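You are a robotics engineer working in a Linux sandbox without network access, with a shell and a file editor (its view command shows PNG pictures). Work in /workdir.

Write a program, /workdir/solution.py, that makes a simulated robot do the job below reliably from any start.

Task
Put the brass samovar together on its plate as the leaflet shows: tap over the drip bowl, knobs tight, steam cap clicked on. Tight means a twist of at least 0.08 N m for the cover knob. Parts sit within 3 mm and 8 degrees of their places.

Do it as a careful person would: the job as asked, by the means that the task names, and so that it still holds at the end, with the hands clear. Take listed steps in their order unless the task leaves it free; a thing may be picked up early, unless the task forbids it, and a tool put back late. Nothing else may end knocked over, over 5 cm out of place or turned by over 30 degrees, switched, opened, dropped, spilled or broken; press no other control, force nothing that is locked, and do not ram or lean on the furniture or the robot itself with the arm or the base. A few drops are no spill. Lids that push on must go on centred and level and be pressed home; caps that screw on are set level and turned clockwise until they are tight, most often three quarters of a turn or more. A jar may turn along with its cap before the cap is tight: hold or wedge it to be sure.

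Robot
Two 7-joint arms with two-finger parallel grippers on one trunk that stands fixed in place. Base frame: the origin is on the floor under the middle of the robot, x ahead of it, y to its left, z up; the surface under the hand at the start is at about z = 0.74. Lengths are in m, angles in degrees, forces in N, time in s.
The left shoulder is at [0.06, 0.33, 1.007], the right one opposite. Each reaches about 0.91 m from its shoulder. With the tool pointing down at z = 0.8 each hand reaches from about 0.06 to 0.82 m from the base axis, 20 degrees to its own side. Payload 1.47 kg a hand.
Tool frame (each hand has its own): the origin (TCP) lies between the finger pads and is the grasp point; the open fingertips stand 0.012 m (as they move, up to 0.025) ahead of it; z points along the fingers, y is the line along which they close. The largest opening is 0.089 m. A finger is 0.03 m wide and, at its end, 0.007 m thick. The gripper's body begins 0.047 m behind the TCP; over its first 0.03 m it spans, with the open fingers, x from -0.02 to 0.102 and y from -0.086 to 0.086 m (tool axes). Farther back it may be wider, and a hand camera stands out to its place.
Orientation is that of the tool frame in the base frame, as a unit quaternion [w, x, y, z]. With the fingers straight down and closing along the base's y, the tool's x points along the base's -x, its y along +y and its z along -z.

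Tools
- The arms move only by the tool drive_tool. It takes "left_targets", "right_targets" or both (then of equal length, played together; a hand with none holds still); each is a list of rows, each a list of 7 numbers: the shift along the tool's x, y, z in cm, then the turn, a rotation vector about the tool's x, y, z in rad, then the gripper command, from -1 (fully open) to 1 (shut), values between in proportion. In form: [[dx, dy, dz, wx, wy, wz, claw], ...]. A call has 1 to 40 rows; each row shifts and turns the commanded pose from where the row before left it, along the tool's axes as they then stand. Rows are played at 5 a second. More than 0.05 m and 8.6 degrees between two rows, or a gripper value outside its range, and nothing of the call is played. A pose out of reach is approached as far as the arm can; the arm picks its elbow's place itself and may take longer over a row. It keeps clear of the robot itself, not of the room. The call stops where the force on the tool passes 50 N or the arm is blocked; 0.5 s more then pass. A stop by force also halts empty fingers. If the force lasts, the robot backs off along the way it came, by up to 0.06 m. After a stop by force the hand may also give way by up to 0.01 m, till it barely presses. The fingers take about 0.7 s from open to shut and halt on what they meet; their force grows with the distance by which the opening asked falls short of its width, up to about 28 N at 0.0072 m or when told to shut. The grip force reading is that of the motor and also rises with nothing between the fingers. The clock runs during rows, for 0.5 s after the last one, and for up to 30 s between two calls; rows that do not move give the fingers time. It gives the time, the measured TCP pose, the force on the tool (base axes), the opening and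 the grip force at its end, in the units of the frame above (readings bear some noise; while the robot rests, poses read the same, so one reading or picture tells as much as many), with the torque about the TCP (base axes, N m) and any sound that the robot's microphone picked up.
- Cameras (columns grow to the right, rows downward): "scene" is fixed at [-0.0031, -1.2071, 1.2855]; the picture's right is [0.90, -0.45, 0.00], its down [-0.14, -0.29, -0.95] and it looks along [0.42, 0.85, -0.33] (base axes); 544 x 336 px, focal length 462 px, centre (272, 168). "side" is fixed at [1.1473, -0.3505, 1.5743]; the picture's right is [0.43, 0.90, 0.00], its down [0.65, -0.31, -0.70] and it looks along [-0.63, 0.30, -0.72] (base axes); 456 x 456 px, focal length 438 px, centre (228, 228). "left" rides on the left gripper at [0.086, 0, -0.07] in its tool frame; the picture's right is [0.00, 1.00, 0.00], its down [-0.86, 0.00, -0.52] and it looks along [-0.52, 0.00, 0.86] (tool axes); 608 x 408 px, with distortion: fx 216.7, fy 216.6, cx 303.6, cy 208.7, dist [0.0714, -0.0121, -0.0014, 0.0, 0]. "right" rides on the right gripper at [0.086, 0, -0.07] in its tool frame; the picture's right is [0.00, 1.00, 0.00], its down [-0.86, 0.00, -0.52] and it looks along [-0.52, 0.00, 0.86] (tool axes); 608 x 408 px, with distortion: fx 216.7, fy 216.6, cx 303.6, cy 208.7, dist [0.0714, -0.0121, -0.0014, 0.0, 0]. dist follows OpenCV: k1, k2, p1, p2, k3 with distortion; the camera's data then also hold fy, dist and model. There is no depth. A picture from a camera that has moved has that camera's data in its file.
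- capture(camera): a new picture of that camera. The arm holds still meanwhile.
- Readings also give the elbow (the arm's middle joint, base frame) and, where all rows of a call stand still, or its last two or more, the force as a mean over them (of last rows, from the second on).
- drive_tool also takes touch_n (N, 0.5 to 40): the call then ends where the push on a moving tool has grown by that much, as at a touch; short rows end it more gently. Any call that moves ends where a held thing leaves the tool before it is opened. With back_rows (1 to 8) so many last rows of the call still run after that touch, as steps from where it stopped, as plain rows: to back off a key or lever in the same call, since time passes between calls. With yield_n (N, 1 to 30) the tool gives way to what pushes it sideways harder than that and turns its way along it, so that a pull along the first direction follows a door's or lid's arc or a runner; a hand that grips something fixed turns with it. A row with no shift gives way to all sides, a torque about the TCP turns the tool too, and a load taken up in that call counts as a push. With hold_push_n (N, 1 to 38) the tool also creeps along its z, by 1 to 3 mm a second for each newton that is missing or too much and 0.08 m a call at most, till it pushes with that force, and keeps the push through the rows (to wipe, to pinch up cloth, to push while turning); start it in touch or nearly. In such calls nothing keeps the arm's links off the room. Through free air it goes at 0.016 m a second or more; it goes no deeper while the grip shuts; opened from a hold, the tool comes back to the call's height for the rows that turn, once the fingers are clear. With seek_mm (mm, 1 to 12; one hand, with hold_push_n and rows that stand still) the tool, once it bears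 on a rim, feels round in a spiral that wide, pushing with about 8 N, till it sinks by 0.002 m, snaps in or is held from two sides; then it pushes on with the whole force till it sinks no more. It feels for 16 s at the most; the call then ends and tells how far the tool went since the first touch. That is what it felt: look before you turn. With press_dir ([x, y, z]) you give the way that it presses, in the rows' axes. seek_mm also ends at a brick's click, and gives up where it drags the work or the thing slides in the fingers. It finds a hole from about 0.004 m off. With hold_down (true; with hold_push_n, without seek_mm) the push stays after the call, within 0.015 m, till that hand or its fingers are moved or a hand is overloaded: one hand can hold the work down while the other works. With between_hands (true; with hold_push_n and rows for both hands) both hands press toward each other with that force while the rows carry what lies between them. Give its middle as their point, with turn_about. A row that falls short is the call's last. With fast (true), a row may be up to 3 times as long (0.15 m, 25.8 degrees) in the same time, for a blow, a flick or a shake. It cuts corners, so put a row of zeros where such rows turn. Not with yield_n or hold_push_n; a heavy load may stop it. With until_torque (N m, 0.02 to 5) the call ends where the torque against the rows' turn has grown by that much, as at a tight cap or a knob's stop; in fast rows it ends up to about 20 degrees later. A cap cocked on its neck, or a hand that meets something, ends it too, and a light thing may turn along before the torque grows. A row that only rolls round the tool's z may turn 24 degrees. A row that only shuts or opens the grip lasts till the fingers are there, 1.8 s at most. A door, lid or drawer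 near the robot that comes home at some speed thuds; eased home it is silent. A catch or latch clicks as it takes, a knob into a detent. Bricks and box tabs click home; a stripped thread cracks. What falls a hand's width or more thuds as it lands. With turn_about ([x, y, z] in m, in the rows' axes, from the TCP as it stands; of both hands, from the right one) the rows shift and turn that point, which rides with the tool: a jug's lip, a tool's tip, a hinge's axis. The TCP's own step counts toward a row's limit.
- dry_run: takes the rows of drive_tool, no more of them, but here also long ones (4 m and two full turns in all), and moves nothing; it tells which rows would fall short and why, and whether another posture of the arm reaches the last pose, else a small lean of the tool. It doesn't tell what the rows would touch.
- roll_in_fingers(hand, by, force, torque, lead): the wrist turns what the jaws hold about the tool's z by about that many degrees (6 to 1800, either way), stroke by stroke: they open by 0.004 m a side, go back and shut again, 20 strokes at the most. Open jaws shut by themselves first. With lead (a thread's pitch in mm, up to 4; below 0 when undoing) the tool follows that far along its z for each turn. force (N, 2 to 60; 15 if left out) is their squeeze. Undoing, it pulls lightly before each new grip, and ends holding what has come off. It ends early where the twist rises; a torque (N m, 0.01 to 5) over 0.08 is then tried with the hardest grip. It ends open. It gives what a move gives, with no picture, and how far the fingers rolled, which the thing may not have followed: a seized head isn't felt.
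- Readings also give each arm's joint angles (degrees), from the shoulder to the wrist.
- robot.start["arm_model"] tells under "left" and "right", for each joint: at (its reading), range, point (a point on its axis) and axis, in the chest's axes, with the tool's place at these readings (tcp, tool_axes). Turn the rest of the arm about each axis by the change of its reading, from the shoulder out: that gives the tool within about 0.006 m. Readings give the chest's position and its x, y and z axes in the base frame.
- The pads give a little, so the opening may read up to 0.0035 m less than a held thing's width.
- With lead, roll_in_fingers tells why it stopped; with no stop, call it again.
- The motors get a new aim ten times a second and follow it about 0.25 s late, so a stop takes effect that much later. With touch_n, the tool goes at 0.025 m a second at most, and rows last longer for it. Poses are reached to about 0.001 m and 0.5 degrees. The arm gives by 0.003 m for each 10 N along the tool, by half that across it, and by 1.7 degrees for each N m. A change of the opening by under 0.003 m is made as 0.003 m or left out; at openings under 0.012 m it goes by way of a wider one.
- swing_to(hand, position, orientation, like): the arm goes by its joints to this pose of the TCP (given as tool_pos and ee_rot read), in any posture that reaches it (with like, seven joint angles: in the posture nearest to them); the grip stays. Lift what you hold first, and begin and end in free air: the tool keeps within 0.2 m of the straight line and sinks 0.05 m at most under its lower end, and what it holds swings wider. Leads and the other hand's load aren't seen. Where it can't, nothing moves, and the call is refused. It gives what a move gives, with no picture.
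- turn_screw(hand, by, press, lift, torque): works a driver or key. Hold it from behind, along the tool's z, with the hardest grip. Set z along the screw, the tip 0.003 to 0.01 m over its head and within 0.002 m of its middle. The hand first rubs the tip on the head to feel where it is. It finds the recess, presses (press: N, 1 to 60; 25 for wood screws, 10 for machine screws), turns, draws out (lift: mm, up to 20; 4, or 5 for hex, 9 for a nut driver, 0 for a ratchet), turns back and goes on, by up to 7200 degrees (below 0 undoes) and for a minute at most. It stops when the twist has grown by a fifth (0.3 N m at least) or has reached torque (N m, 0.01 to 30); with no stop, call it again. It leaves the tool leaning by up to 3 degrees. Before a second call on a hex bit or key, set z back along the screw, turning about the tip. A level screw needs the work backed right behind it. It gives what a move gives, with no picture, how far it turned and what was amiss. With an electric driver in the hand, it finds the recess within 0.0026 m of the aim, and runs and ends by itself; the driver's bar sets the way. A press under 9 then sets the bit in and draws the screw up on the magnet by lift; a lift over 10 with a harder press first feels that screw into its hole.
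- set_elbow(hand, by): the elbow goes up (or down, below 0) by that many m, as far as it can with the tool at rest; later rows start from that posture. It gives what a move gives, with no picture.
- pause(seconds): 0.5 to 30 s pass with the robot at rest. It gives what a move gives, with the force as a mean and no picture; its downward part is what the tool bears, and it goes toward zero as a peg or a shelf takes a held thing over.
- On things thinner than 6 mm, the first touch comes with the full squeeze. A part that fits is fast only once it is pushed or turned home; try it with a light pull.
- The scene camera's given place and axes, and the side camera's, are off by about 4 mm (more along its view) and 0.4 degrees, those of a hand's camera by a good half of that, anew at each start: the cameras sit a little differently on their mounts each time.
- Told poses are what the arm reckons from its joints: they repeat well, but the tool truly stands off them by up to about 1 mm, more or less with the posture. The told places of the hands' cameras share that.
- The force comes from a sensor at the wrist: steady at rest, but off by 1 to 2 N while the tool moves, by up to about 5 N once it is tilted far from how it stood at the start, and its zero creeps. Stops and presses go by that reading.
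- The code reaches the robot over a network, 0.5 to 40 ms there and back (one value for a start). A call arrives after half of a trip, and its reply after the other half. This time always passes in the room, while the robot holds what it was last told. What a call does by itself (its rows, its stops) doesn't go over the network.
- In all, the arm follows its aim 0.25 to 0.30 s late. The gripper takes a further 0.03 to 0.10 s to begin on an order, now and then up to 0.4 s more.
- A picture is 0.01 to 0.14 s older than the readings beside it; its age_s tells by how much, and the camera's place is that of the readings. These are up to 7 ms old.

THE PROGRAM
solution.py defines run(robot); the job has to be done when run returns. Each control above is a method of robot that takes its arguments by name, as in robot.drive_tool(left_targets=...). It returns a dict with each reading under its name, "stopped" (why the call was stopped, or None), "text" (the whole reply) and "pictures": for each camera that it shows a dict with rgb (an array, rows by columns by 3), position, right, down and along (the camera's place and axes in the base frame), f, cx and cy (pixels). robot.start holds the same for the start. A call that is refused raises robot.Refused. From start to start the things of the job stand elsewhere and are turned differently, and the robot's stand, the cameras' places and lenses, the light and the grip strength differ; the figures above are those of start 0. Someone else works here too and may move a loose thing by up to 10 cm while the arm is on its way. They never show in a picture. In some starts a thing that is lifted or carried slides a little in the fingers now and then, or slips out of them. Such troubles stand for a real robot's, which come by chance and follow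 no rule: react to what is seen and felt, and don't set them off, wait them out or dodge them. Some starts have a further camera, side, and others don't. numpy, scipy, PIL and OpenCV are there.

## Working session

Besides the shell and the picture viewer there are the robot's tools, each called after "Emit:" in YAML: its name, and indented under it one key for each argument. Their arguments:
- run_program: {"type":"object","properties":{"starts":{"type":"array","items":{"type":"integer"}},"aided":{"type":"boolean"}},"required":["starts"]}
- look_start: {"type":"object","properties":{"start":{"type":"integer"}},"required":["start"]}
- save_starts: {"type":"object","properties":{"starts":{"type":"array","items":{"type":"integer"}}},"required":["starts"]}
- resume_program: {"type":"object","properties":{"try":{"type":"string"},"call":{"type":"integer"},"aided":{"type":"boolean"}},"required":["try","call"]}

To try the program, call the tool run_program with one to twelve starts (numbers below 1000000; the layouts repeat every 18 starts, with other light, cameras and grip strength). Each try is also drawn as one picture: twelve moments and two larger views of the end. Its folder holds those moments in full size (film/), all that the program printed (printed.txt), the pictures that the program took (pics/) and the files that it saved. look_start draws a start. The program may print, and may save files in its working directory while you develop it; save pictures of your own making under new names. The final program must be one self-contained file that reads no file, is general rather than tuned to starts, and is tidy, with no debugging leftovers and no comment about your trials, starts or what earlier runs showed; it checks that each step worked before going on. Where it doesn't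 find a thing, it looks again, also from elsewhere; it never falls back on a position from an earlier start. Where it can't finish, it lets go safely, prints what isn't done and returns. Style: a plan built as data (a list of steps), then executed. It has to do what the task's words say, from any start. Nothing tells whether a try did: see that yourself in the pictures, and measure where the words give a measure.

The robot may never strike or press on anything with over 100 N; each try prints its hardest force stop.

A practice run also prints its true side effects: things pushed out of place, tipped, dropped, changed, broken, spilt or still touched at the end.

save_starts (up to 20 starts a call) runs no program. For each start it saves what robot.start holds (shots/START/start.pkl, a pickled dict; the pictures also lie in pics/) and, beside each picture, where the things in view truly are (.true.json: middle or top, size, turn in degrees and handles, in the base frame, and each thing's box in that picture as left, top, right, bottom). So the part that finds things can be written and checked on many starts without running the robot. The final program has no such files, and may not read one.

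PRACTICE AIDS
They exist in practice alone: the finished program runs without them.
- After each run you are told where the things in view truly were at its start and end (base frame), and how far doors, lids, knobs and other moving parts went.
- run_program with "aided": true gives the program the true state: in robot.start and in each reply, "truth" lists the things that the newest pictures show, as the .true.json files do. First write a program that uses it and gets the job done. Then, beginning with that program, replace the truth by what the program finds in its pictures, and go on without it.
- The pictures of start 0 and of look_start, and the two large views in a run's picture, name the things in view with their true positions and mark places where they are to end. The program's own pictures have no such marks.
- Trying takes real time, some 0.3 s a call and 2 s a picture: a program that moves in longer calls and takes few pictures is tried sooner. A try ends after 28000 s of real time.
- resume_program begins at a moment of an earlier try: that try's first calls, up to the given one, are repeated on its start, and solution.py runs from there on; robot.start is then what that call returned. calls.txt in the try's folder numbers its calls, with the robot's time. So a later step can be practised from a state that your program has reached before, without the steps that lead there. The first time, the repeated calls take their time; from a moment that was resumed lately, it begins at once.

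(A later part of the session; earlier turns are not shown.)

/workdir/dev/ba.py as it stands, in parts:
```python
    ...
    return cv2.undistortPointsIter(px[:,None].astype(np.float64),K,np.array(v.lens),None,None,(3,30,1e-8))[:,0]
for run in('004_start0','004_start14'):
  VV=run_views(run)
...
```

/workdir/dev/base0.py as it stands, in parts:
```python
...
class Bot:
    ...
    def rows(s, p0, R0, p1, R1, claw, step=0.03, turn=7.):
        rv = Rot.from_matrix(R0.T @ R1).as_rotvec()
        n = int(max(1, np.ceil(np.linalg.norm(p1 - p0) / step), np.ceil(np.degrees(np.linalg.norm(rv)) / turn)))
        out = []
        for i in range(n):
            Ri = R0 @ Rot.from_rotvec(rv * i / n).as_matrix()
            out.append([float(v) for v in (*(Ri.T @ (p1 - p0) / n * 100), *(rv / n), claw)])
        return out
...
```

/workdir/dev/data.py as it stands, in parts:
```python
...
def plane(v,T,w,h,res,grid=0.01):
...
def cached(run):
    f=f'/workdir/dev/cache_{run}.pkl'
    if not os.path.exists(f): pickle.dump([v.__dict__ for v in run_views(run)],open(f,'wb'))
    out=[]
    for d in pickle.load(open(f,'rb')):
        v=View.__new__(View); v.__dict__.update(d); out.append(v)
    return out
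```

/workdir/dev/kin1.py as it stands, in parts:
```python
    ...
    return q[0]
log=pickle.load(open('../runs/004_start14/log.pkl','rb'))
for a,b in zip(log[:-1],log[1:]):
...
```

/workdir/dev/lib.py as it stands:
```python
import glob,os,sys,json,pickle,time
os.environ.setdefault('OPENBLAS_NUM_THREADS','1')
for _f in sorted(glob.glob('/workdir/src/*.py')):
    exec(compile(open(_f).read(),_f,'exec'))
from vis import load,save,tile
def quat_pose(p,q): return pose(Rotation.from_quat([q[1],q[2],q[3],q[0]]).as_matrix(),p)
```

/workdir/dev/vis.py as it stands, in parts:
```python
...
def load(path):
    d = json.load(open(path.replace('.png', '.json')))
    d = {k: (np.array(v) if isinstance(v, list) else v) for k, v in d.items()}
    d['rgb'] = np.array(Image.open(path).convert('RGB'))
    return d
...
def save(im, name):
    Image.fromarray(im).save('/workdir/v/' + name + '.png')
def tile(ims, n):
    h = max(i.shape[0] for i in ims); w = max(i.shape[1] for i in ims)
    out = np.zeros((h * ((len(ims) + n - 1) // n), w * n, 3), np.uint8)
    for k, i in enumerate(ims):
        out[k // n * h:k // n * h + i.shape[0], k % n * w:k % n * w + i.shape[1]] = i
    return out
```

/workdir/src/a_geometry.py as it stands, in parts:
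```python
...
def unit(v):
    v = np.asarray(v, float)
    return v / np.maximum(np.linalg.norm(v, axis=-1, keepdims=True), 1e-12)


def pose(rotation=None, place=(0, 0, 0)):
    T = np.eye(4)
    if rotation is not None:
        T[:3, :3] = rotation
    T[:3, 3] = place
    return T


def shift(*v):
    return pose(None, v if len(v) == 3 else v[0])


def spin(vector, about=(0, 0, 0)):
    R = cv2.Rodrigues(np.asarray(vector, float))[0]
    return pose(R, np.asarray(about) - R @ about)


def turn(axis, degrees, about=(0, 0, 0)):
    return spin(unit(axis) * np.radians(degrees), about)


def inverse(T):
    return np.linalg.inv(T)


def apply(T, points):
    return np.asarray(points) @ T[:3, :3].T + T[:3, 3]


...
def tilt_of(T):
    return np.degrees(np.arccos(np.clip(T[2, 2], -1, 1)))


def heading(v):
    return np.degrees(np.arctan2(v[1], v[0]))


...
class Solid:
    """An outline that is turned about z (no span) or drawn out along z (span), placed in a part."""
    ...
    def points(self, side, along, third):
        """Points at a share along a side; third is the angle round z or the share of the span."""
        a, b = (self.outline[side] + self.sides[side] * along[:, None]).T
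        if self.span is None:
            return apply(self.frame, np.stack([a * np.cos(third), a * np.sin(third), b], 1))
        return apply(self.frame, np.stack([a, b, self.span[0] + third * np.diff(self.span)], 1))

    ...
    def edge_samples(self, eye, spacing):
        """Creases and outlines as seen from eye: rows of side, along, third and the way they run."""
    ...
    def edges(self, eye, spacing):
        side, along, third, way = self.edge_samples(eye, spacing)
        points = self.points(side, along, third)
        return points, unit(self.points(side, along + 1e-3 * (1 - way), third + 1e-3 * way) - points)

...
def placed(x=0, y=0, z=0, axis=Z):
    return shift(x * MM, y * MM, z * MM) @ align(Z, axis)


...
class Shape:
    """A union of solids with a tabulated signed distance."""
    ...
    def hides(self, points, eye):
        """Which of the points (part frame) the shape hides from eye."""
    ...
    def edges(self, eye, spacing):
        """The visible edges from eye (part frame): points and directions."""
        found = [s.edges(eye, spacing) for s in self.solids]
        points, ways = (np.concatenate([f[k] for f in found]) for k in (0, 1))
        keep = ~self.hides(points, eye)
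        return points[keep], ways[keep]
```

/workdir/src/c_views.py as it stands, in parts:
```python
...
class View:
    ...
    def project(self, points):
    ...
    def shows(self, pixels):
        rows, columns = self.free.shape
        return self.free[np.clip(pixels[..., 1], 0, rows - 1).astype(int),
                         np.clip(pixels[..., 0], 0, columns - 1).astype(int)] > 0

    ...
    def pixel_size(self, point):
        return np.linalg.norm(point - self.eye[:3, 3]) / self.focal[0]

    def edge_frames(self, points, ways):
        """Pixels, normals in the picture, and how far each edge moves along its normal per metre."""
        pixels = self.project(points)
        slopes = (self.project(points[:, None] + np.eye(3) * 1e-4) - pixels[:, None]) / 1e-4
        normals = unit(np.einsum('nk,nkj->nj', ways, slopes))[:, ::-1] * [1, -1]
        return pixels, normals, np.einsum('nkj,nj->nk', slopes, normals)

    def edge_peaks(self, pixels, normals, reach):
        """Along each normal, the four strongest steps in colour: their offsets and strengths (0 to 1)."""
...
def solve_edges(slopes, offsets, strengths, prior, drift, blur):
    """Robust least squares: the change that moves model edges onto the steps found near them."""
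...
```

View /workdir/v/m1.png

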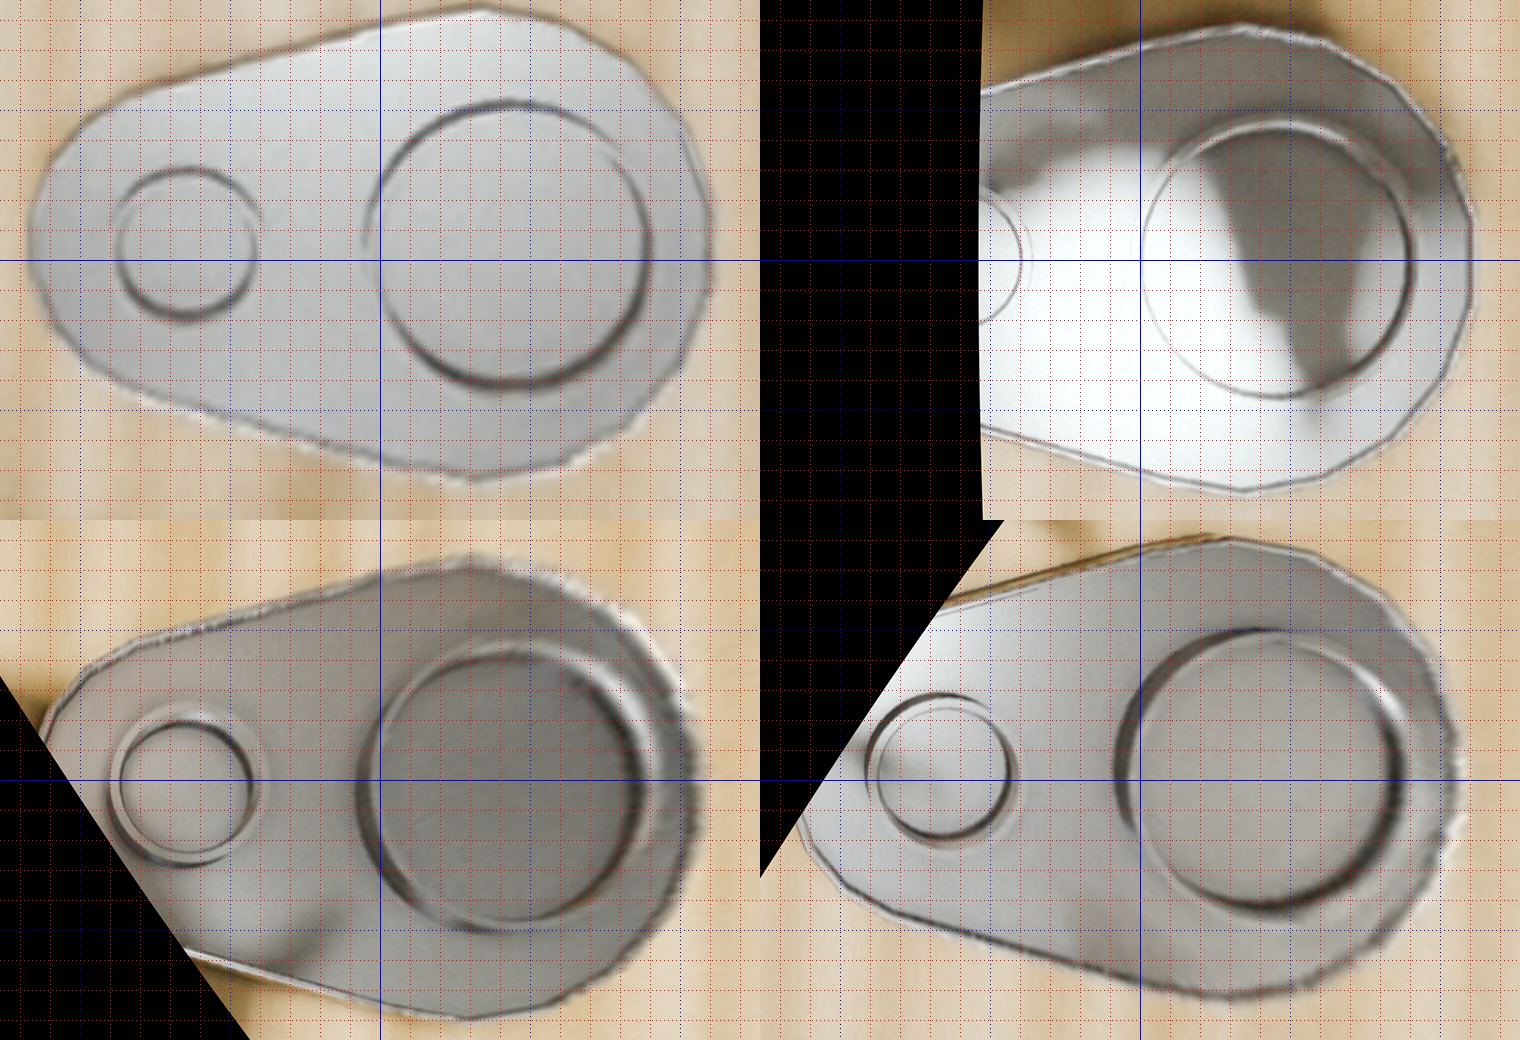

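View /workdir/v/m2.png

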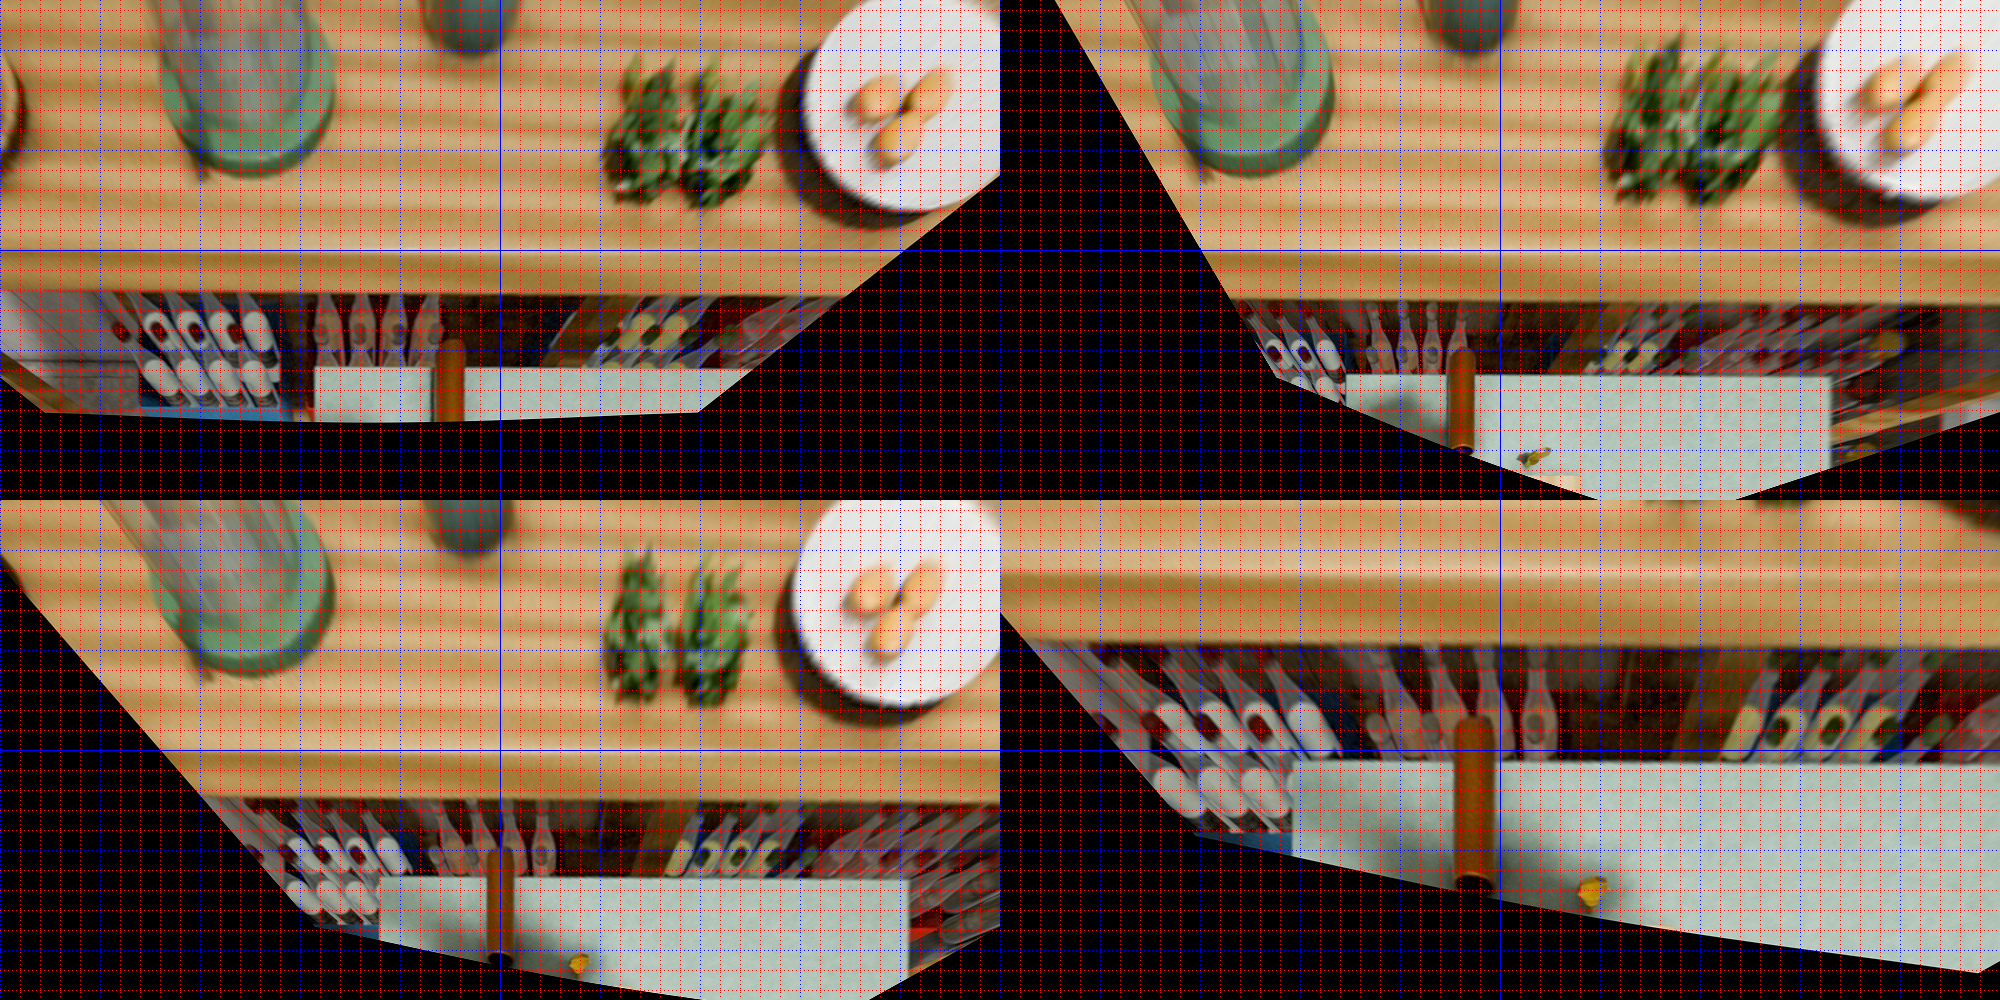

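```bash
cd /workdir/dev; cat > pm.py <<'E'
from data import *
class P(dict):
    __getattr__=dict.__getitem__
def mirror(h): return h+[(a,-b) for a,b in h[::-1] if b]
def plate(p):
    half=[(p.x0,p.y0),(p.x1,p.y1),(p.x2,p.y2),(p.x3,p.y3),(p.x4,p.y4),(p.x5,p.y5),(p.x6,p.y6),(p.x7,p.y7),(p.x8,p.y8),(p.x9,p.y9)]
    ring=lambda a,b:[(a,p.floor),(b,p.floor),(b,p.top),(a+p.ch,p.top),(a,p.top-p.ch)]
    return [Solid('steel',mirror(half),(0,p.floor+p.rim)) ,Solid('steel',ring(p.Ri,p.Ro)),Solid('steel',ring(p.ri,p.ro),None,placed(-p.d))]
def foot(p):
    return [Solid('brass',[(0,0),(p.R,0),(p.R,p.z1),(p.r2,p.z2),(p.r3,p.z3),(p.r3,p.z4),(p.r5,p.H),(p.r6,p.H),(p.r7,p.z7),(p.r7,p.z8),(0,p.z8)])]
def bowl(p):
    return [Solid('brass',[(0,0),(p.r0,0),(p.r0,p.z1),(p.r1,p.z1),(p.r1,p.z2),(p.R,p.z3),(p.R,p.H),(p.ri,p.H),(p.ri,p.z4),(p.r5,p.z5),(0,p.z5)])]
def crown(p):
    return [Solid('brass',[(p.b,0),(p.r0,0),(p.r0,p.z1),(p.R,p.z2),(p.R,p.H),(p.r3,p.H),(p.r4,p.z4),(p.r4,p.z5),(p.r6,p.z5),(p.r6,p.z7),(p.b,p.z7)])]
def cover(p):
    return [Solid('brass',[(p.ri,p.z1),(p.l0,p.z1),(p.l0,0),(p.l1,0),(p.l1,p.z1),(p.R,p.z1),(p.R,p.z2),(p.rc,p.z3),(p.rc,p.H),(p.ri,p.H)]),
            rod('steel',p.sr,(0,p.s,p.sz),(0,p.s,p.sh)),rod('steel',p.sr,(0,-p.s,p.sz),(0,-p.s,p.sh)),rod('brass',p.vr,(-p.v,0,p.sz),(-p.v,0,p.vh))]
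def tube(p): return [rod('copper',p.R,(0,0,0),(0,0,p.H),p.r)]
def knob(p): return [Solid('black',[(0,p.bz),(p.b,p.bz),(p.b,0),(p.r,0),(p.r,p.z1),(p.R,p.z2),(p.R,p.z3),(p.rt,p.H),(0,p.H)])]
def cap(p): return [Solid('steel',[(0,p.bz),(p.b,p.bz),(p.b,0),(p.R,0),(p.R,p.z1),(p.rt,p.H),(0,p.H)])]
def lid(p): return [Solid('white',[(0,0),(p.r0,0),(p.r0,p.z1),(p.R,p.z1),(p.R,p.z2),(p.r3,p.z3),(0,p.z3)]),Solid('blue',[(0,p.z3),(p.r4,p.z3),(p.r5,p.z5),(p.r6,p.H),(0,p.H)])]
ACROSS=pose(np.array([[0,0,1],[1,0,0],[0,1,0.]]))
SIDEWAYS=pose(np.array([[1,0,0],[0,0,-1],[0,1,0.]]))
def lever(p):
    half=[(p.a0,p.b0),(p.a1,p.b1),(p.a2,p.b2),(p.a3,p.H)]
    return [Solid('brass',[(0,0),(p.r,0),(p.r,p.z1),(p.R,p.z1),(p.R,p.z2),(0,p.z2)]),Solid('brass',half+[(-a,b) for a,b in half[::-1]],(-p.t,p.t),ACROSS)]
def handle(p):
    return [Solid('brass',[(-p.t,0),(p.t,0),(p.t,p.z1),(p.bx-3,p.z3),(p.bx-3,p.z4),(-p.t,p.z2)],(-p.w,p.w),SIDEWAYS),
            Solid('black',[(0,-p.L),(p.r-p.c,-p.L),(p.r,p.c2-p.L),(p.r,p.L-p.c2),(p.r-p.c,p.L),(0,p.L)],None,placed(p.bx,0,p.bz,Y))]
def tank(p):
    body=[(0,0),(p.r0,0),(p.r0,p.z0),(p.r1,p.z0),(p.r2,p.z2),(p.R,p.z3),(p.R,p.z4),(p.R+.01,p.H),(p.ri,p.H),(p.ri,p.z5),(p.r6,p.z6),(p.r7,p.z7),(p.r8,p.z7),(p.r8,p.z8),(0,p.z8)]
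    out=[Solid('brass',body)]
    for s in(1,-1):
        ys=lambda a,b:sorted((s*a,s*b))
        out+= [box('brass',(-p.sw,p.sw),ys(p.si1,p.so),(p.sz0,p.sz1)),box('brass',(-p.sw,p.sw),ys(p.R-1,p.si0),(p.sz0,p.sz1)),
               box('brass',(-p.sw,-p.sv),ys(p.si0,p.si1),(p.sz0,p.sz1)),box('brass',(p.sv,p.sw),ys(p.si0,p.si1),(p.sz0,p.sz1))]
    out+=[rod('brass',p.pr,(-52,0,p.pz),(-p.tx+p.tr,0,p.pz)),rod('brass',p.tr,(-p.tx,0,p.tz0),(-p.tx,0,p.tz1),p.tb),
          rod('brass',p.qr,(-p.tx-p.tr,0,p.qz),(-p.qx,0,p.qz-p.qd)),rod('brass',p.qr,(-p.qx,0,p.qz-p.qd),(-p.qx2,0,p.qz2))]
    return out
def pot(p):
    out=[Solid('white',[(0,0),(p.r0,0),(p.r0,p.z0),(p.r1,p.z1),(p.r2,p.z2),(p.R,p.z3),(p.r4,p.z4),(p.r5,p.z5),(p.rn,p.zn),(p.ri,p.zn),(p.ri,p.zf),(0,p.zf)]),
         Solid('blue',[(p.ri,p.zn),(p.rn,p.zn),(p.rn,p.H),(p.ri,p.H)])]
    sp=[(p.s0,p.t0),(p.s1,p.t1),(p.s2,p.t2)]; hd=[(p.h0,p.g0),(p.h1,p.g1),(p.h2,p.g2),(p.h3,p.g3),(p.h4,p.g4)]
    out+=[rod('white',p.sr,(0,*a),(0,*b)) for a,b in zip(sp,sp[1:])]+[rod('white',p.hr,(0,*a),(0,*b)) for a,b in zip(hd,hd[1:])]
    return out
INIT=dict(
plate=dict(x0=67,y0=14,x1=57,y1=41,x2=38,y2=62,x3=16,y3=75,x4=-12,y4=79,x5=-40,y5=76,x6=-128,y6=50,x7=-144,y7=41,x8=-156,y8=27,x9=-163,y9=9,floor=5,rim=0,top=10,ch=1.5,Ri=45.6,Ro=49.5,ri=22.5,ro=26,d=108),
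foot=dict(R=45,z1=6,r2=33,z2=13,r3=21,z3=18,z4=34,r5=25,H=50,r6=20,r7=18.5,z7=48.5,z8=39),
bowl=dict(r0=22,z1=5,r1=19,z2=8,R=36,z3=21,H=34,ri=33,z4=23,r5=18,z5=9),
crown=dict(b=20.5,r0=24,z1=14,R=30,z2=24,H=36,r3=28.5,r4=27,z4=34.5,z5=28,r6=16,z7=14),
cover=dict(ri=20.7,z1=6,l0=52,l1=56,R=61,z2=8,rc=24,z3=12,H=23,sr=2.5,s=46,sz=10,sh=20,vr=4.5,v=44,vh=17),
tube=dict(R=20,H=140,r=17.5),
knob=dict(bz=10,b=2.7,r=6,z1=12,R=10.5,z2=17,z3=26,rt=6,H=30),
cap=dict(bz=9,b=4.7,R=8.5,z1=15,rt=3,H=21),
lid=dict(r0=17,z1=7,R=24,z2=10,r3=7,z3=16,r4=6,r5=7.5,z5=27,r6=4,H=31),
lever=dict(r=4.5,z1=16,R=8,z2=20,a0=4,b0=20,a1=15,b1=32,a2=13,b2=43,a3=4,H=50,t=2.5),
handle=dict(t=1.5,z1=20,z2=23,z3=22,z4=25,bx=21,bz=27,w=8,L=25,r=6.5,c=2,c2=2),
tank=dict(r0=18,z0=10,r1=26,r2=46,z2=25,R=60,z3=48,z4=100,H=125,ri=57,z5=50,r6=43,z6=28,r7=32,z7=26,r8=20.6,z8=16,sw=11.5,sv=8.5,si0=64,si1=68,so=71,sz0=82,sz1=102,pr=5,pz=38,tx=88,tr=8,tb=5,tz0=29,tz1=47,qr=3.5,qz=38,qx=108,qd=3,qx2=112,qz2=22),
pot=dict(r0=26,z0=6,r1=30,z1=9,r2=40,z2=22,R=42,z3=32,r4=38,z4=44,r5=30,z5=53,rn=24,zn=57,ri=18,zf=50,H=68,s0=38,t0=30,s1=56,t1=42,s2=64,t2=60,sr=4.5,h0=-36,g0=46,h1=-56,g1=48,h2=-65,g2=38,h3=-60,g3=25,h4=-40,g4=22,hr=3.5))
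def params():
    p={k:P(v) for k,v in INIT.items()}
    if os.path.exists('params.json'):
        for k,v in json.load(open('params.json')).items(): p[k].update({a:b for a,b in v.items() if a in p[k]})
    return p
def store(name,p):
    d=json.load(open('params.json')) if os.path.exists('params.json') else {}
    d[name]={a:round(float(b),2) for a,b in p.items()}; json.dump(d,open('params.json','w'))
def fit(name,p,inst,free,sched=((6,3),(5,2),(4,1.5),(3,1),(3,1)),sigma=1.5,verr=.0004,level=True):
    """inst: list of [T, views]"""
    fn=globals()[name]; p0=dict(p); views=[v for T,vs in inst for v in vs]
    n=len(free)+6*len(inst)+3*len(views); drift=np.zeros(n)
    for v in views:
        if not hasattr(v,'eye0'): v.eye0=v.eye.copy()
        v.eye=v.eye0.copy()
    for reach,blur in sched:
        S=fn(p); sh=Shape(*S); alt=[fn(P(p,**{k:p[k]+.1})) for k in free]; rows=[]; vi=0
        for ii,(T,vs) in enumerate(inst):
            for v in vs:
                eye=apply(inverse(T),v.eye[:3,3]); c=apply(T,sh.middle); sp=v.pixel_size(c)*2
                for si,s in enumerate(S):
                    side,al,th,way=s.edge_samples(eye,sp); pts,w=s.edges(eye,sp)
                    if not len(pts): continue
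                    k=~sh.hides(pts,eye)&v.shows(v.project(apply(T,pts)))
                    if not k.any(): continue
                    Pw=apply(T,pts[k]); px,nn,g=v.edge_frames(Pw,w[k]@T[:3,:3].T); o,st=v.edge_peaks(px,nn,reach)
                    J=np.zeros((k.sum(),n))
                    for j,a in enumerate(alt): J[:,j]=np.sum((apply(T,a[si].points(side[k],al[k],th[k]))-Pw)*g,1)*10
                    b=len(free)+6*ii; J[:,b:b+6]=np.c_[g,np.cross(Pw-c,g)]
                    b=len(free)+6*len(inst)+3*vi; J[:,b:b+3]=-g
                    rows.append((J,o,st))
                vi+=1
        pr=[1/sigma**2]*len(free)
        for T,vs in inst: pr+=[1/.01**2]*3+([1/.0005**2]*2 if level and tilt_of(T)<2 else [1/.2**2]*2)+[1/.2**2]
        pr+=[1/verr**2]*3*len(views)
        ch,sup,N=solve_edges(*map(np.concatenate,zip(*rows)),np.diag(pr)*2,drift,blur); drift+=ch
        for j,k in enumerate(free): p[k]+=ch[j]
        for ii,I in enumerate(inst):
            b=len(free)+6*ii; I[0]=shift(ch[b:b+3])@spin(ch[b+3:b+6],apply(I[0],sh.middle))@I[0]
        for vi,v in enumerate(views):
            b=len(free)+6*len(inst)+3*vi; v.eye=shift(drift[b:b+3])@v.eye0
    print(name,'support %.2f'%sup.mean(),{k:round(float(p[k]),1) for k in free})
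    for T,vs in inst: print('    ',T[:3,3].round(4),'tilt %.1f'%tilt_of(T),'yaw %.1f'%heading(T[:3,0]))
def overlay(sh,T,v,n=400,margin=1.15,dots=True):
    c=apply(T,sh.middle); d=unit(c-v.eye[:3,3]); u=unit(np.cross(d,Z) if abs(d[2])<.95 else np.cross(d,X)); w=np.cross(u,d)
    F=pose(np.array([u,w,-d]).T,c); res=sh.radius*2*margin/n
    im=plane(v,F,n,n,res,0)
    if dots:
        pts,_=sh.edges(apply(inverse(T),v.eye[:3,3]),res*5); q=apply(inverse(F),apply(T,pts)); D=np.linalg.norm(c-v.eye[:3,3])
        q=q[:,:2]*(D/(D-q[:,2]))[:,None]/res*[1,-1]+n/2
        for a,b in q.astype(int):
            if 0<=a<n-1 and 0<=b<n-1: im[b:b+2,a:a+2]=(255,0,60) if n<0 else (0,60,255) if sh.solids[0].colour in('brass','copper') else (255,0,0)
    return im
V=cached('004_start0'); W=cached('004_start14')
def up(x,y,z,yaw=0): return shift(x,y,z)@turn(Z,yaw)
def lying(c,yaw,h): return shift(*c)@turn(Z,yaw)@turn(Y,90)@shift(0,0,-h/2)
def hd(c,yaw,t): return shift(*c)@turn(Z,yaw)@turn(Y,t)@shift(-.013,0,-.017)
def instances():
    if os.path.exists('inst.pkl'): saved=pickle.load(open('inst.pkl','rb'))
    else: saved={}
    I=dict(plate=[[up(.529,-.02,.752),V[0:3]],[up(.529,.03,.752),W[0:3]]],
    foot=[[up(.333,.134,.752),V[3:6]],[up(.38,.19,.752),W[6:9]]],
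    bowl=[[up(.32,.271,.752),V[9:12]]],
    tank=[[up(.685,.212,.74,87),V[6:9]],[up(.564,.245,.752),W[9:12]]],
    crown=[[up(.52,-.17,.752),V[24:27]],[up(.52,-.12,.752),W[24:27]]],
    cover=[[up(.385,-.198,.752,17),V[27:30]],[up(.395,-.155,.752),W[27:30]]],
    tube=[[lying((.458,.52,.76),90,.14),V[18:21]]],
    lid=[[up(.686,-.032,.74),V[21:24]]],
    lever=[[up(.569,.44,.74,97),V[15:18]],[up(.439,.444,.752,58),W[18:21]]],
    knob=[[lying((.566,-.475,.7505),-20,.03),V[42:45]],[lying((.43,-.362,.7625),0,.03),W[33:36]],[lying((.474,-.285,.7625),0,.03),W[36:39]]],
    cap=[[lying((.493,-.285,.7605),150,.021),V[30:33]],[lying((.463,-.439,.7485),0,.021),W[42:45]]],
    handle=[[hd((.512,.356,.757),-117,43),V[12:15]],[hd((.426,-.397,.757),28,43),V[39:42]],[hd((.571,.466,.75),88,64),W[21:24]],[hd((.571,-.387,.766),-140,-160),W[39:42]]],
    pot=[[up(.58,-.305,.752,10),V[33:35]],[up(.58,-.255,.752,10),W[30:32]]])
    for k,Ts in saved.items():
        for i,T in enumerate(Ts): I[k][i][0]=T
    return I
def keep(name,inst):
    saved=pickle.load(open('inst.pkl','rb')) if os.path.exists('inst.pkl') else {}
    saved[name]=[T for T,vs in inst]; pickle.dump(saved,open('inst.pkl','wb'))
def show(name,p,inst,n=400):
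    sh=Shape(*globals()[name](p)); return [overlay(sh,T,v,n) for T,vs in inst for v in vs]
E
cat > t1.py <<'E'
from pm import *
p=params(); I=instances(); ims=[]
for n in('foot','bowl','crown','cover'):
    fit(n,p[n],I[n],[],sched=((6,3),(4,2)))
    ims+=show(n,p[n],I[n][:1],480)
save(tile(ims[0::3]+ims[1::3]+ims[2::3],4),'o1')
E
time python3 t1.py
```

```text
foot support 0.37 {}
     [0.3331 0.1341 0.7526] tilt 0.0 yaw -1.9
     [0.3805 0.1903 0.7523] tilt 0.0 yaw 0.7
bowl support 0.55 {}
     [0.321  0.2714 0.7509] tilt 0.0 yaw -0.9
crown support 0.41 {}
     [ 0.5204 -0.1687  0.7513] tilt 0.0 yaw -1.1
     [ 0.5207 -0.1199  0.7501] tilt 0.0 yaw -1.1
cover support 0.55 {}
     [ 0.3853 -0.1965  0.7527] tilt 0.0 yaw 17.2
     [ 0.3953 -0.1544  0.7515] tilt 0.0 yaw -0.0
real	0m6.783s
user	0m6.093s
sys	0m0.504s
```

View /workdir/v/o1.png

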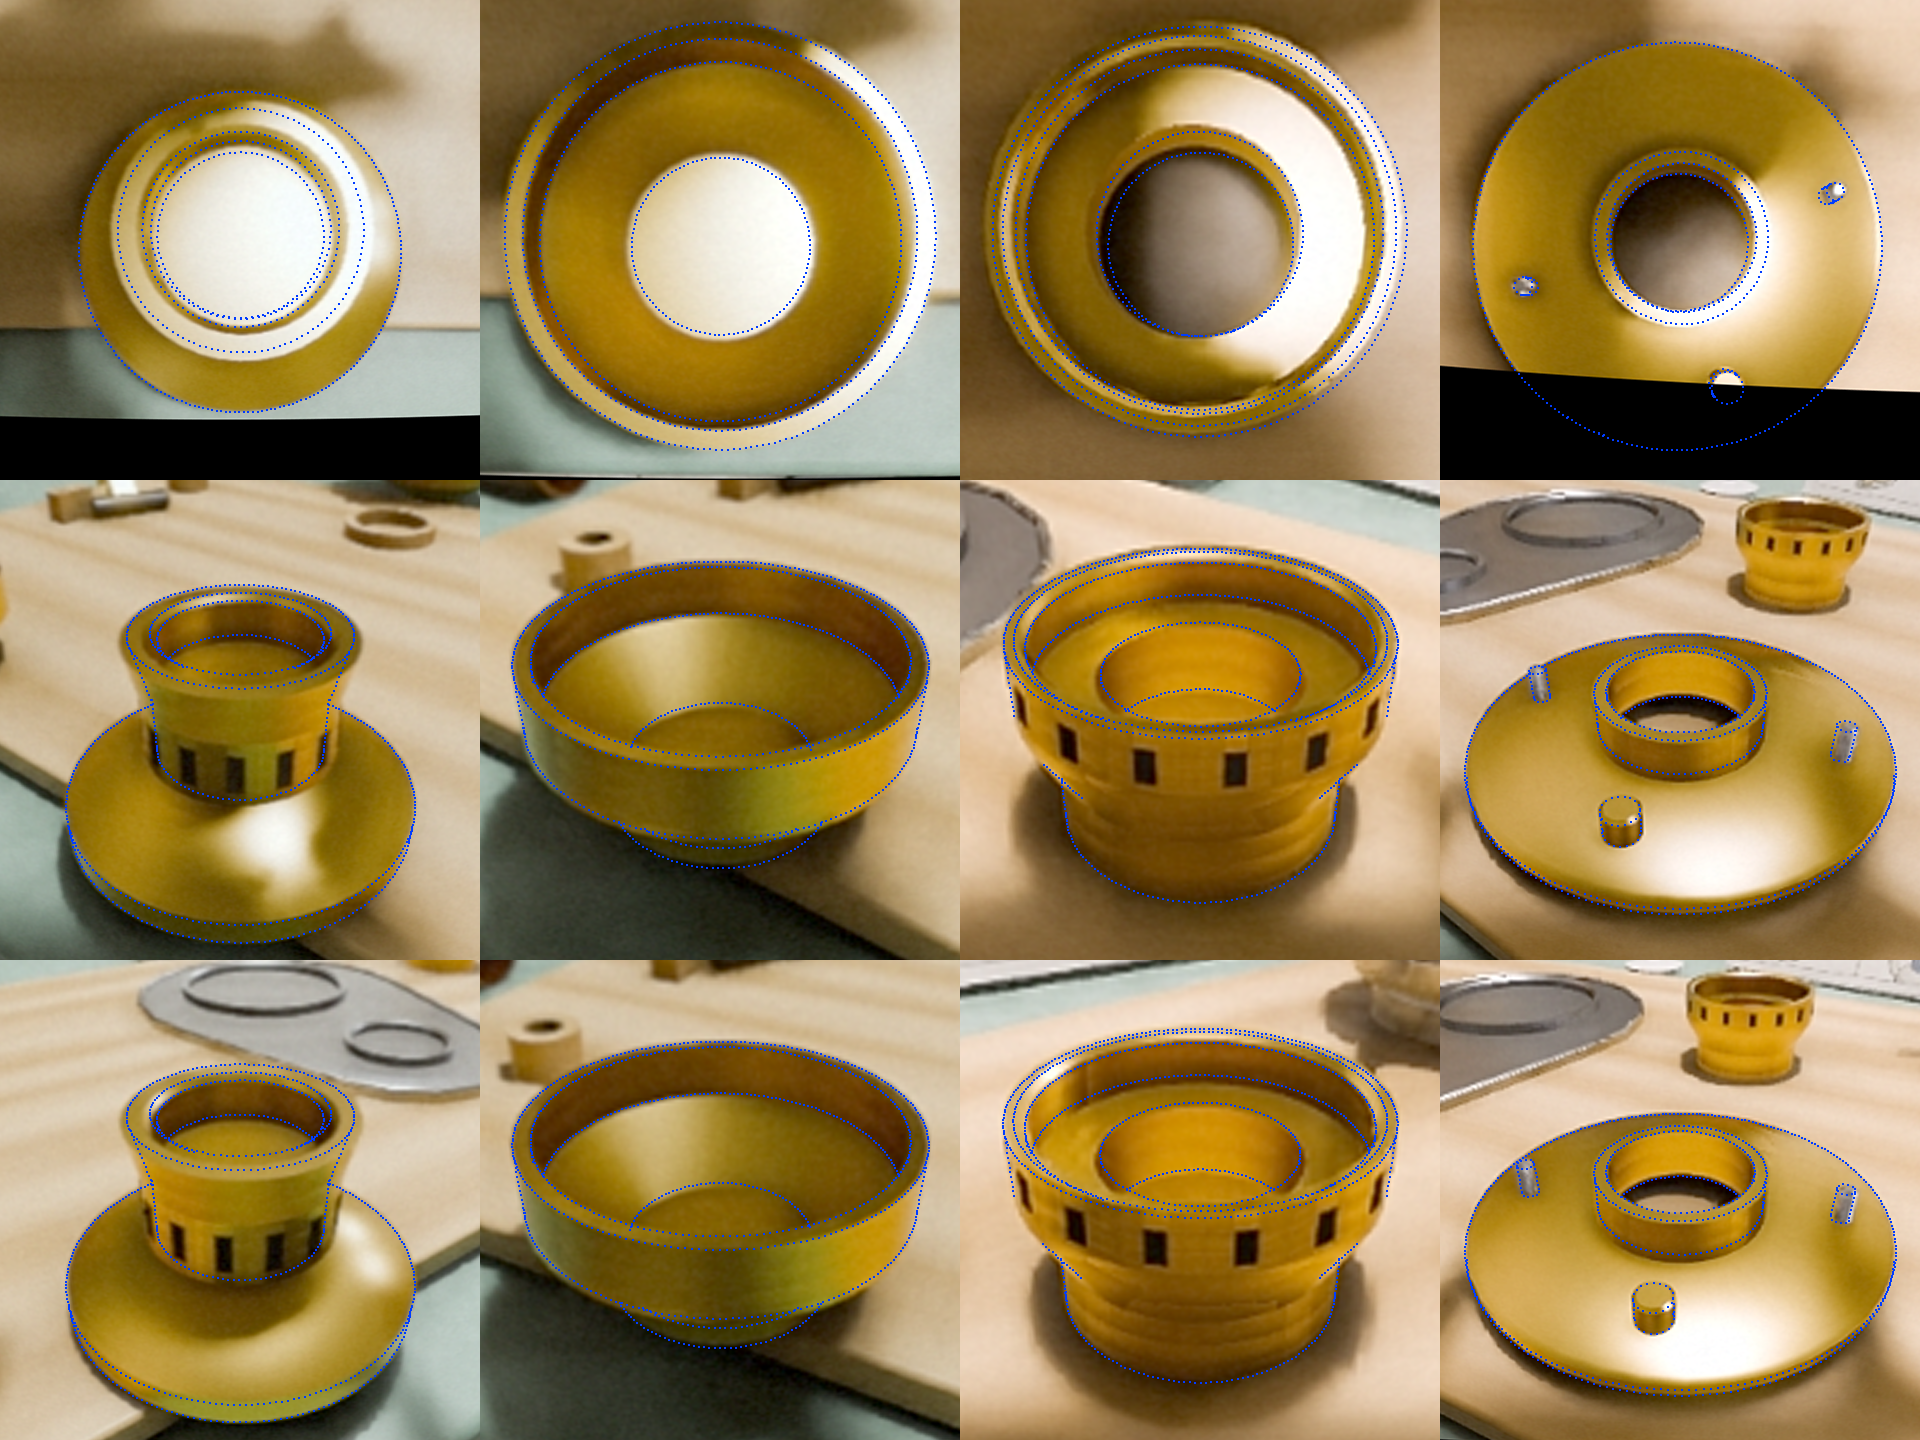

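```bash
cd /workdir/dev; cat > t2.py <<'E'
from pm import *
p=params(); I=instances(); ims=[]
p['foot'].update(r3=23.3,r5=27,r6=20.5,r7=19,z8=39)
F=dict(foot='z1 r2 z2 r3 z3 z4 r5 r6 r7 z7 z8',bowl='r0 z3 ri z4 r5 z5',crown='r0 z1 z2 r3 r4 z4 z5 r6 z7',cover='ri z2 rc z3 sr s sh vr v vh',
 plate='x0 y0 x1 y1 x2 y2 x3 y3 x4 y4 x5 y5 x6 y6 x7 y7 x8 y8 x9 y9 floor top ch Ri Ro ri ro d',tube='r')
for n in F:
    fit(n,p[n],I[n],F[n].split()); store(n,p[n]); keep(n,I[n])
for n in('tank','pot'):
    fit(n,p[n],I[n],[],sched=((8,4),(6,3),(4,2))); keep(n,I[n])
ims=show('tank',p['tank'],I['tank'],500)+show('pot',p['pot'],I['pot'],500)+show('plate',p['plate'],I['plate'][:1],500)[:2]
save(tile(ims,4),'o1')
E
time python3 t2.py
```

```text
foot support 0.76 {'z1': 7.6, 'r2': 33.0, 'z2': 13.0, 'r3': 24.0, 'z3': 19.7, 'z4': 36.0, 'r5': 27.1, 'r6': 21.9, 'r7': 20.6, 'z7': 48.4, 'z8': 36.9}
     [0.3335 0.1338 0.7511] tilt 0.0 yaw -0.1
     [0.3828 0.1903 0.7516] tilt 0.0 yaw 1.7
bowl support 0.67 {'r0': 21.3, 'z3': 19.9, 'ri': 32.8, 'z4': 22.3, 'r5': 19.1, 'z5': 7.0}
     [0.3209 0.2714 0.7511] tilt 0.0 yaw -0.2
crown support 0.65 {'r0': 23.9, 'z1': 11.4, 'z2': 23.2, 'r3': 27.7, 'r4': 26.5, 'z4': 34.6, 'z5': 26.0, 'r6': 16.8, 'z7': 11.9}
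     [ 0.5205 -0.1683  0.752 ] tilt 0.0 yaw -0.3
     [ 0.5206 -0.1199  0.7507] tilt 0.0 yaw -0.8
cover support 0.39 {'ri': 20.1, 'z2': 6.2, 'rc': 24.7, 'z3': 8.6, 'sr': 2.5, 's': 46.4, 'sh': 18.1, 'vr': 5.0, 'v': 43.5, 'vh': 15.5}
     [ 0.3846 -0.197   0.7549] tilt 0.0 yaw 17.2
     [ 0.3945 -0.1545  0.7536] tilt 0.0 yaw 0.1
plate support 0.70 {'x0': 68.0, 'y0': 14.2, 'x1': 57.9, 'y1': 41.1, 'x2': 39.2, 'y2': 62.2, 'x3': 16.4, 'y3': 74.9, 'x4': -11.2, 'y4': 79.3, 'x5': -39.3, 'y5': 74.8, 'x6': -129.0, 'y6': 49.7, 'x7': -143.2, 'y7': 42.0, 'x8': -157.2, 'y8': 26.3, 'x9': -163.8, 'y9': 9.3, 'floor': 5.8, 'top': 9.5, 'ch': 0.0, 'Ri': 47.2, 'Ro': 47.1, 'ri': 22.5, 'ro': 22.6, 'd': 110.0}
     [ 0.5302 -0.0199  0.7493] tilt 0.0 yaw 0.1
     [0.5319 0.03   0.7498] tilt 0.0 yaw 0.2
tube support 0.81 {'r': 18.6}
     [0.4597 0.4502 0.7584] tilt 89.8 yaw 13.8
tank support 0.46 {}
     [0.6863 0.212  0.739 ] tilt 0.0 yaw 87.3
     [0.5664 0.2451 0.7523] tilt 0.0 yaw -0.0
pot support 0.21 {}
     [ 0.5798 -0.3053  0.7504] tilt 0.0 yaw 14.0
     [ 0.5774 -0.2554  0.7565] tilt 0.0 yaw 10.8
real	0m19.891s
user	0m18.889s
sys	0m0.823s
```

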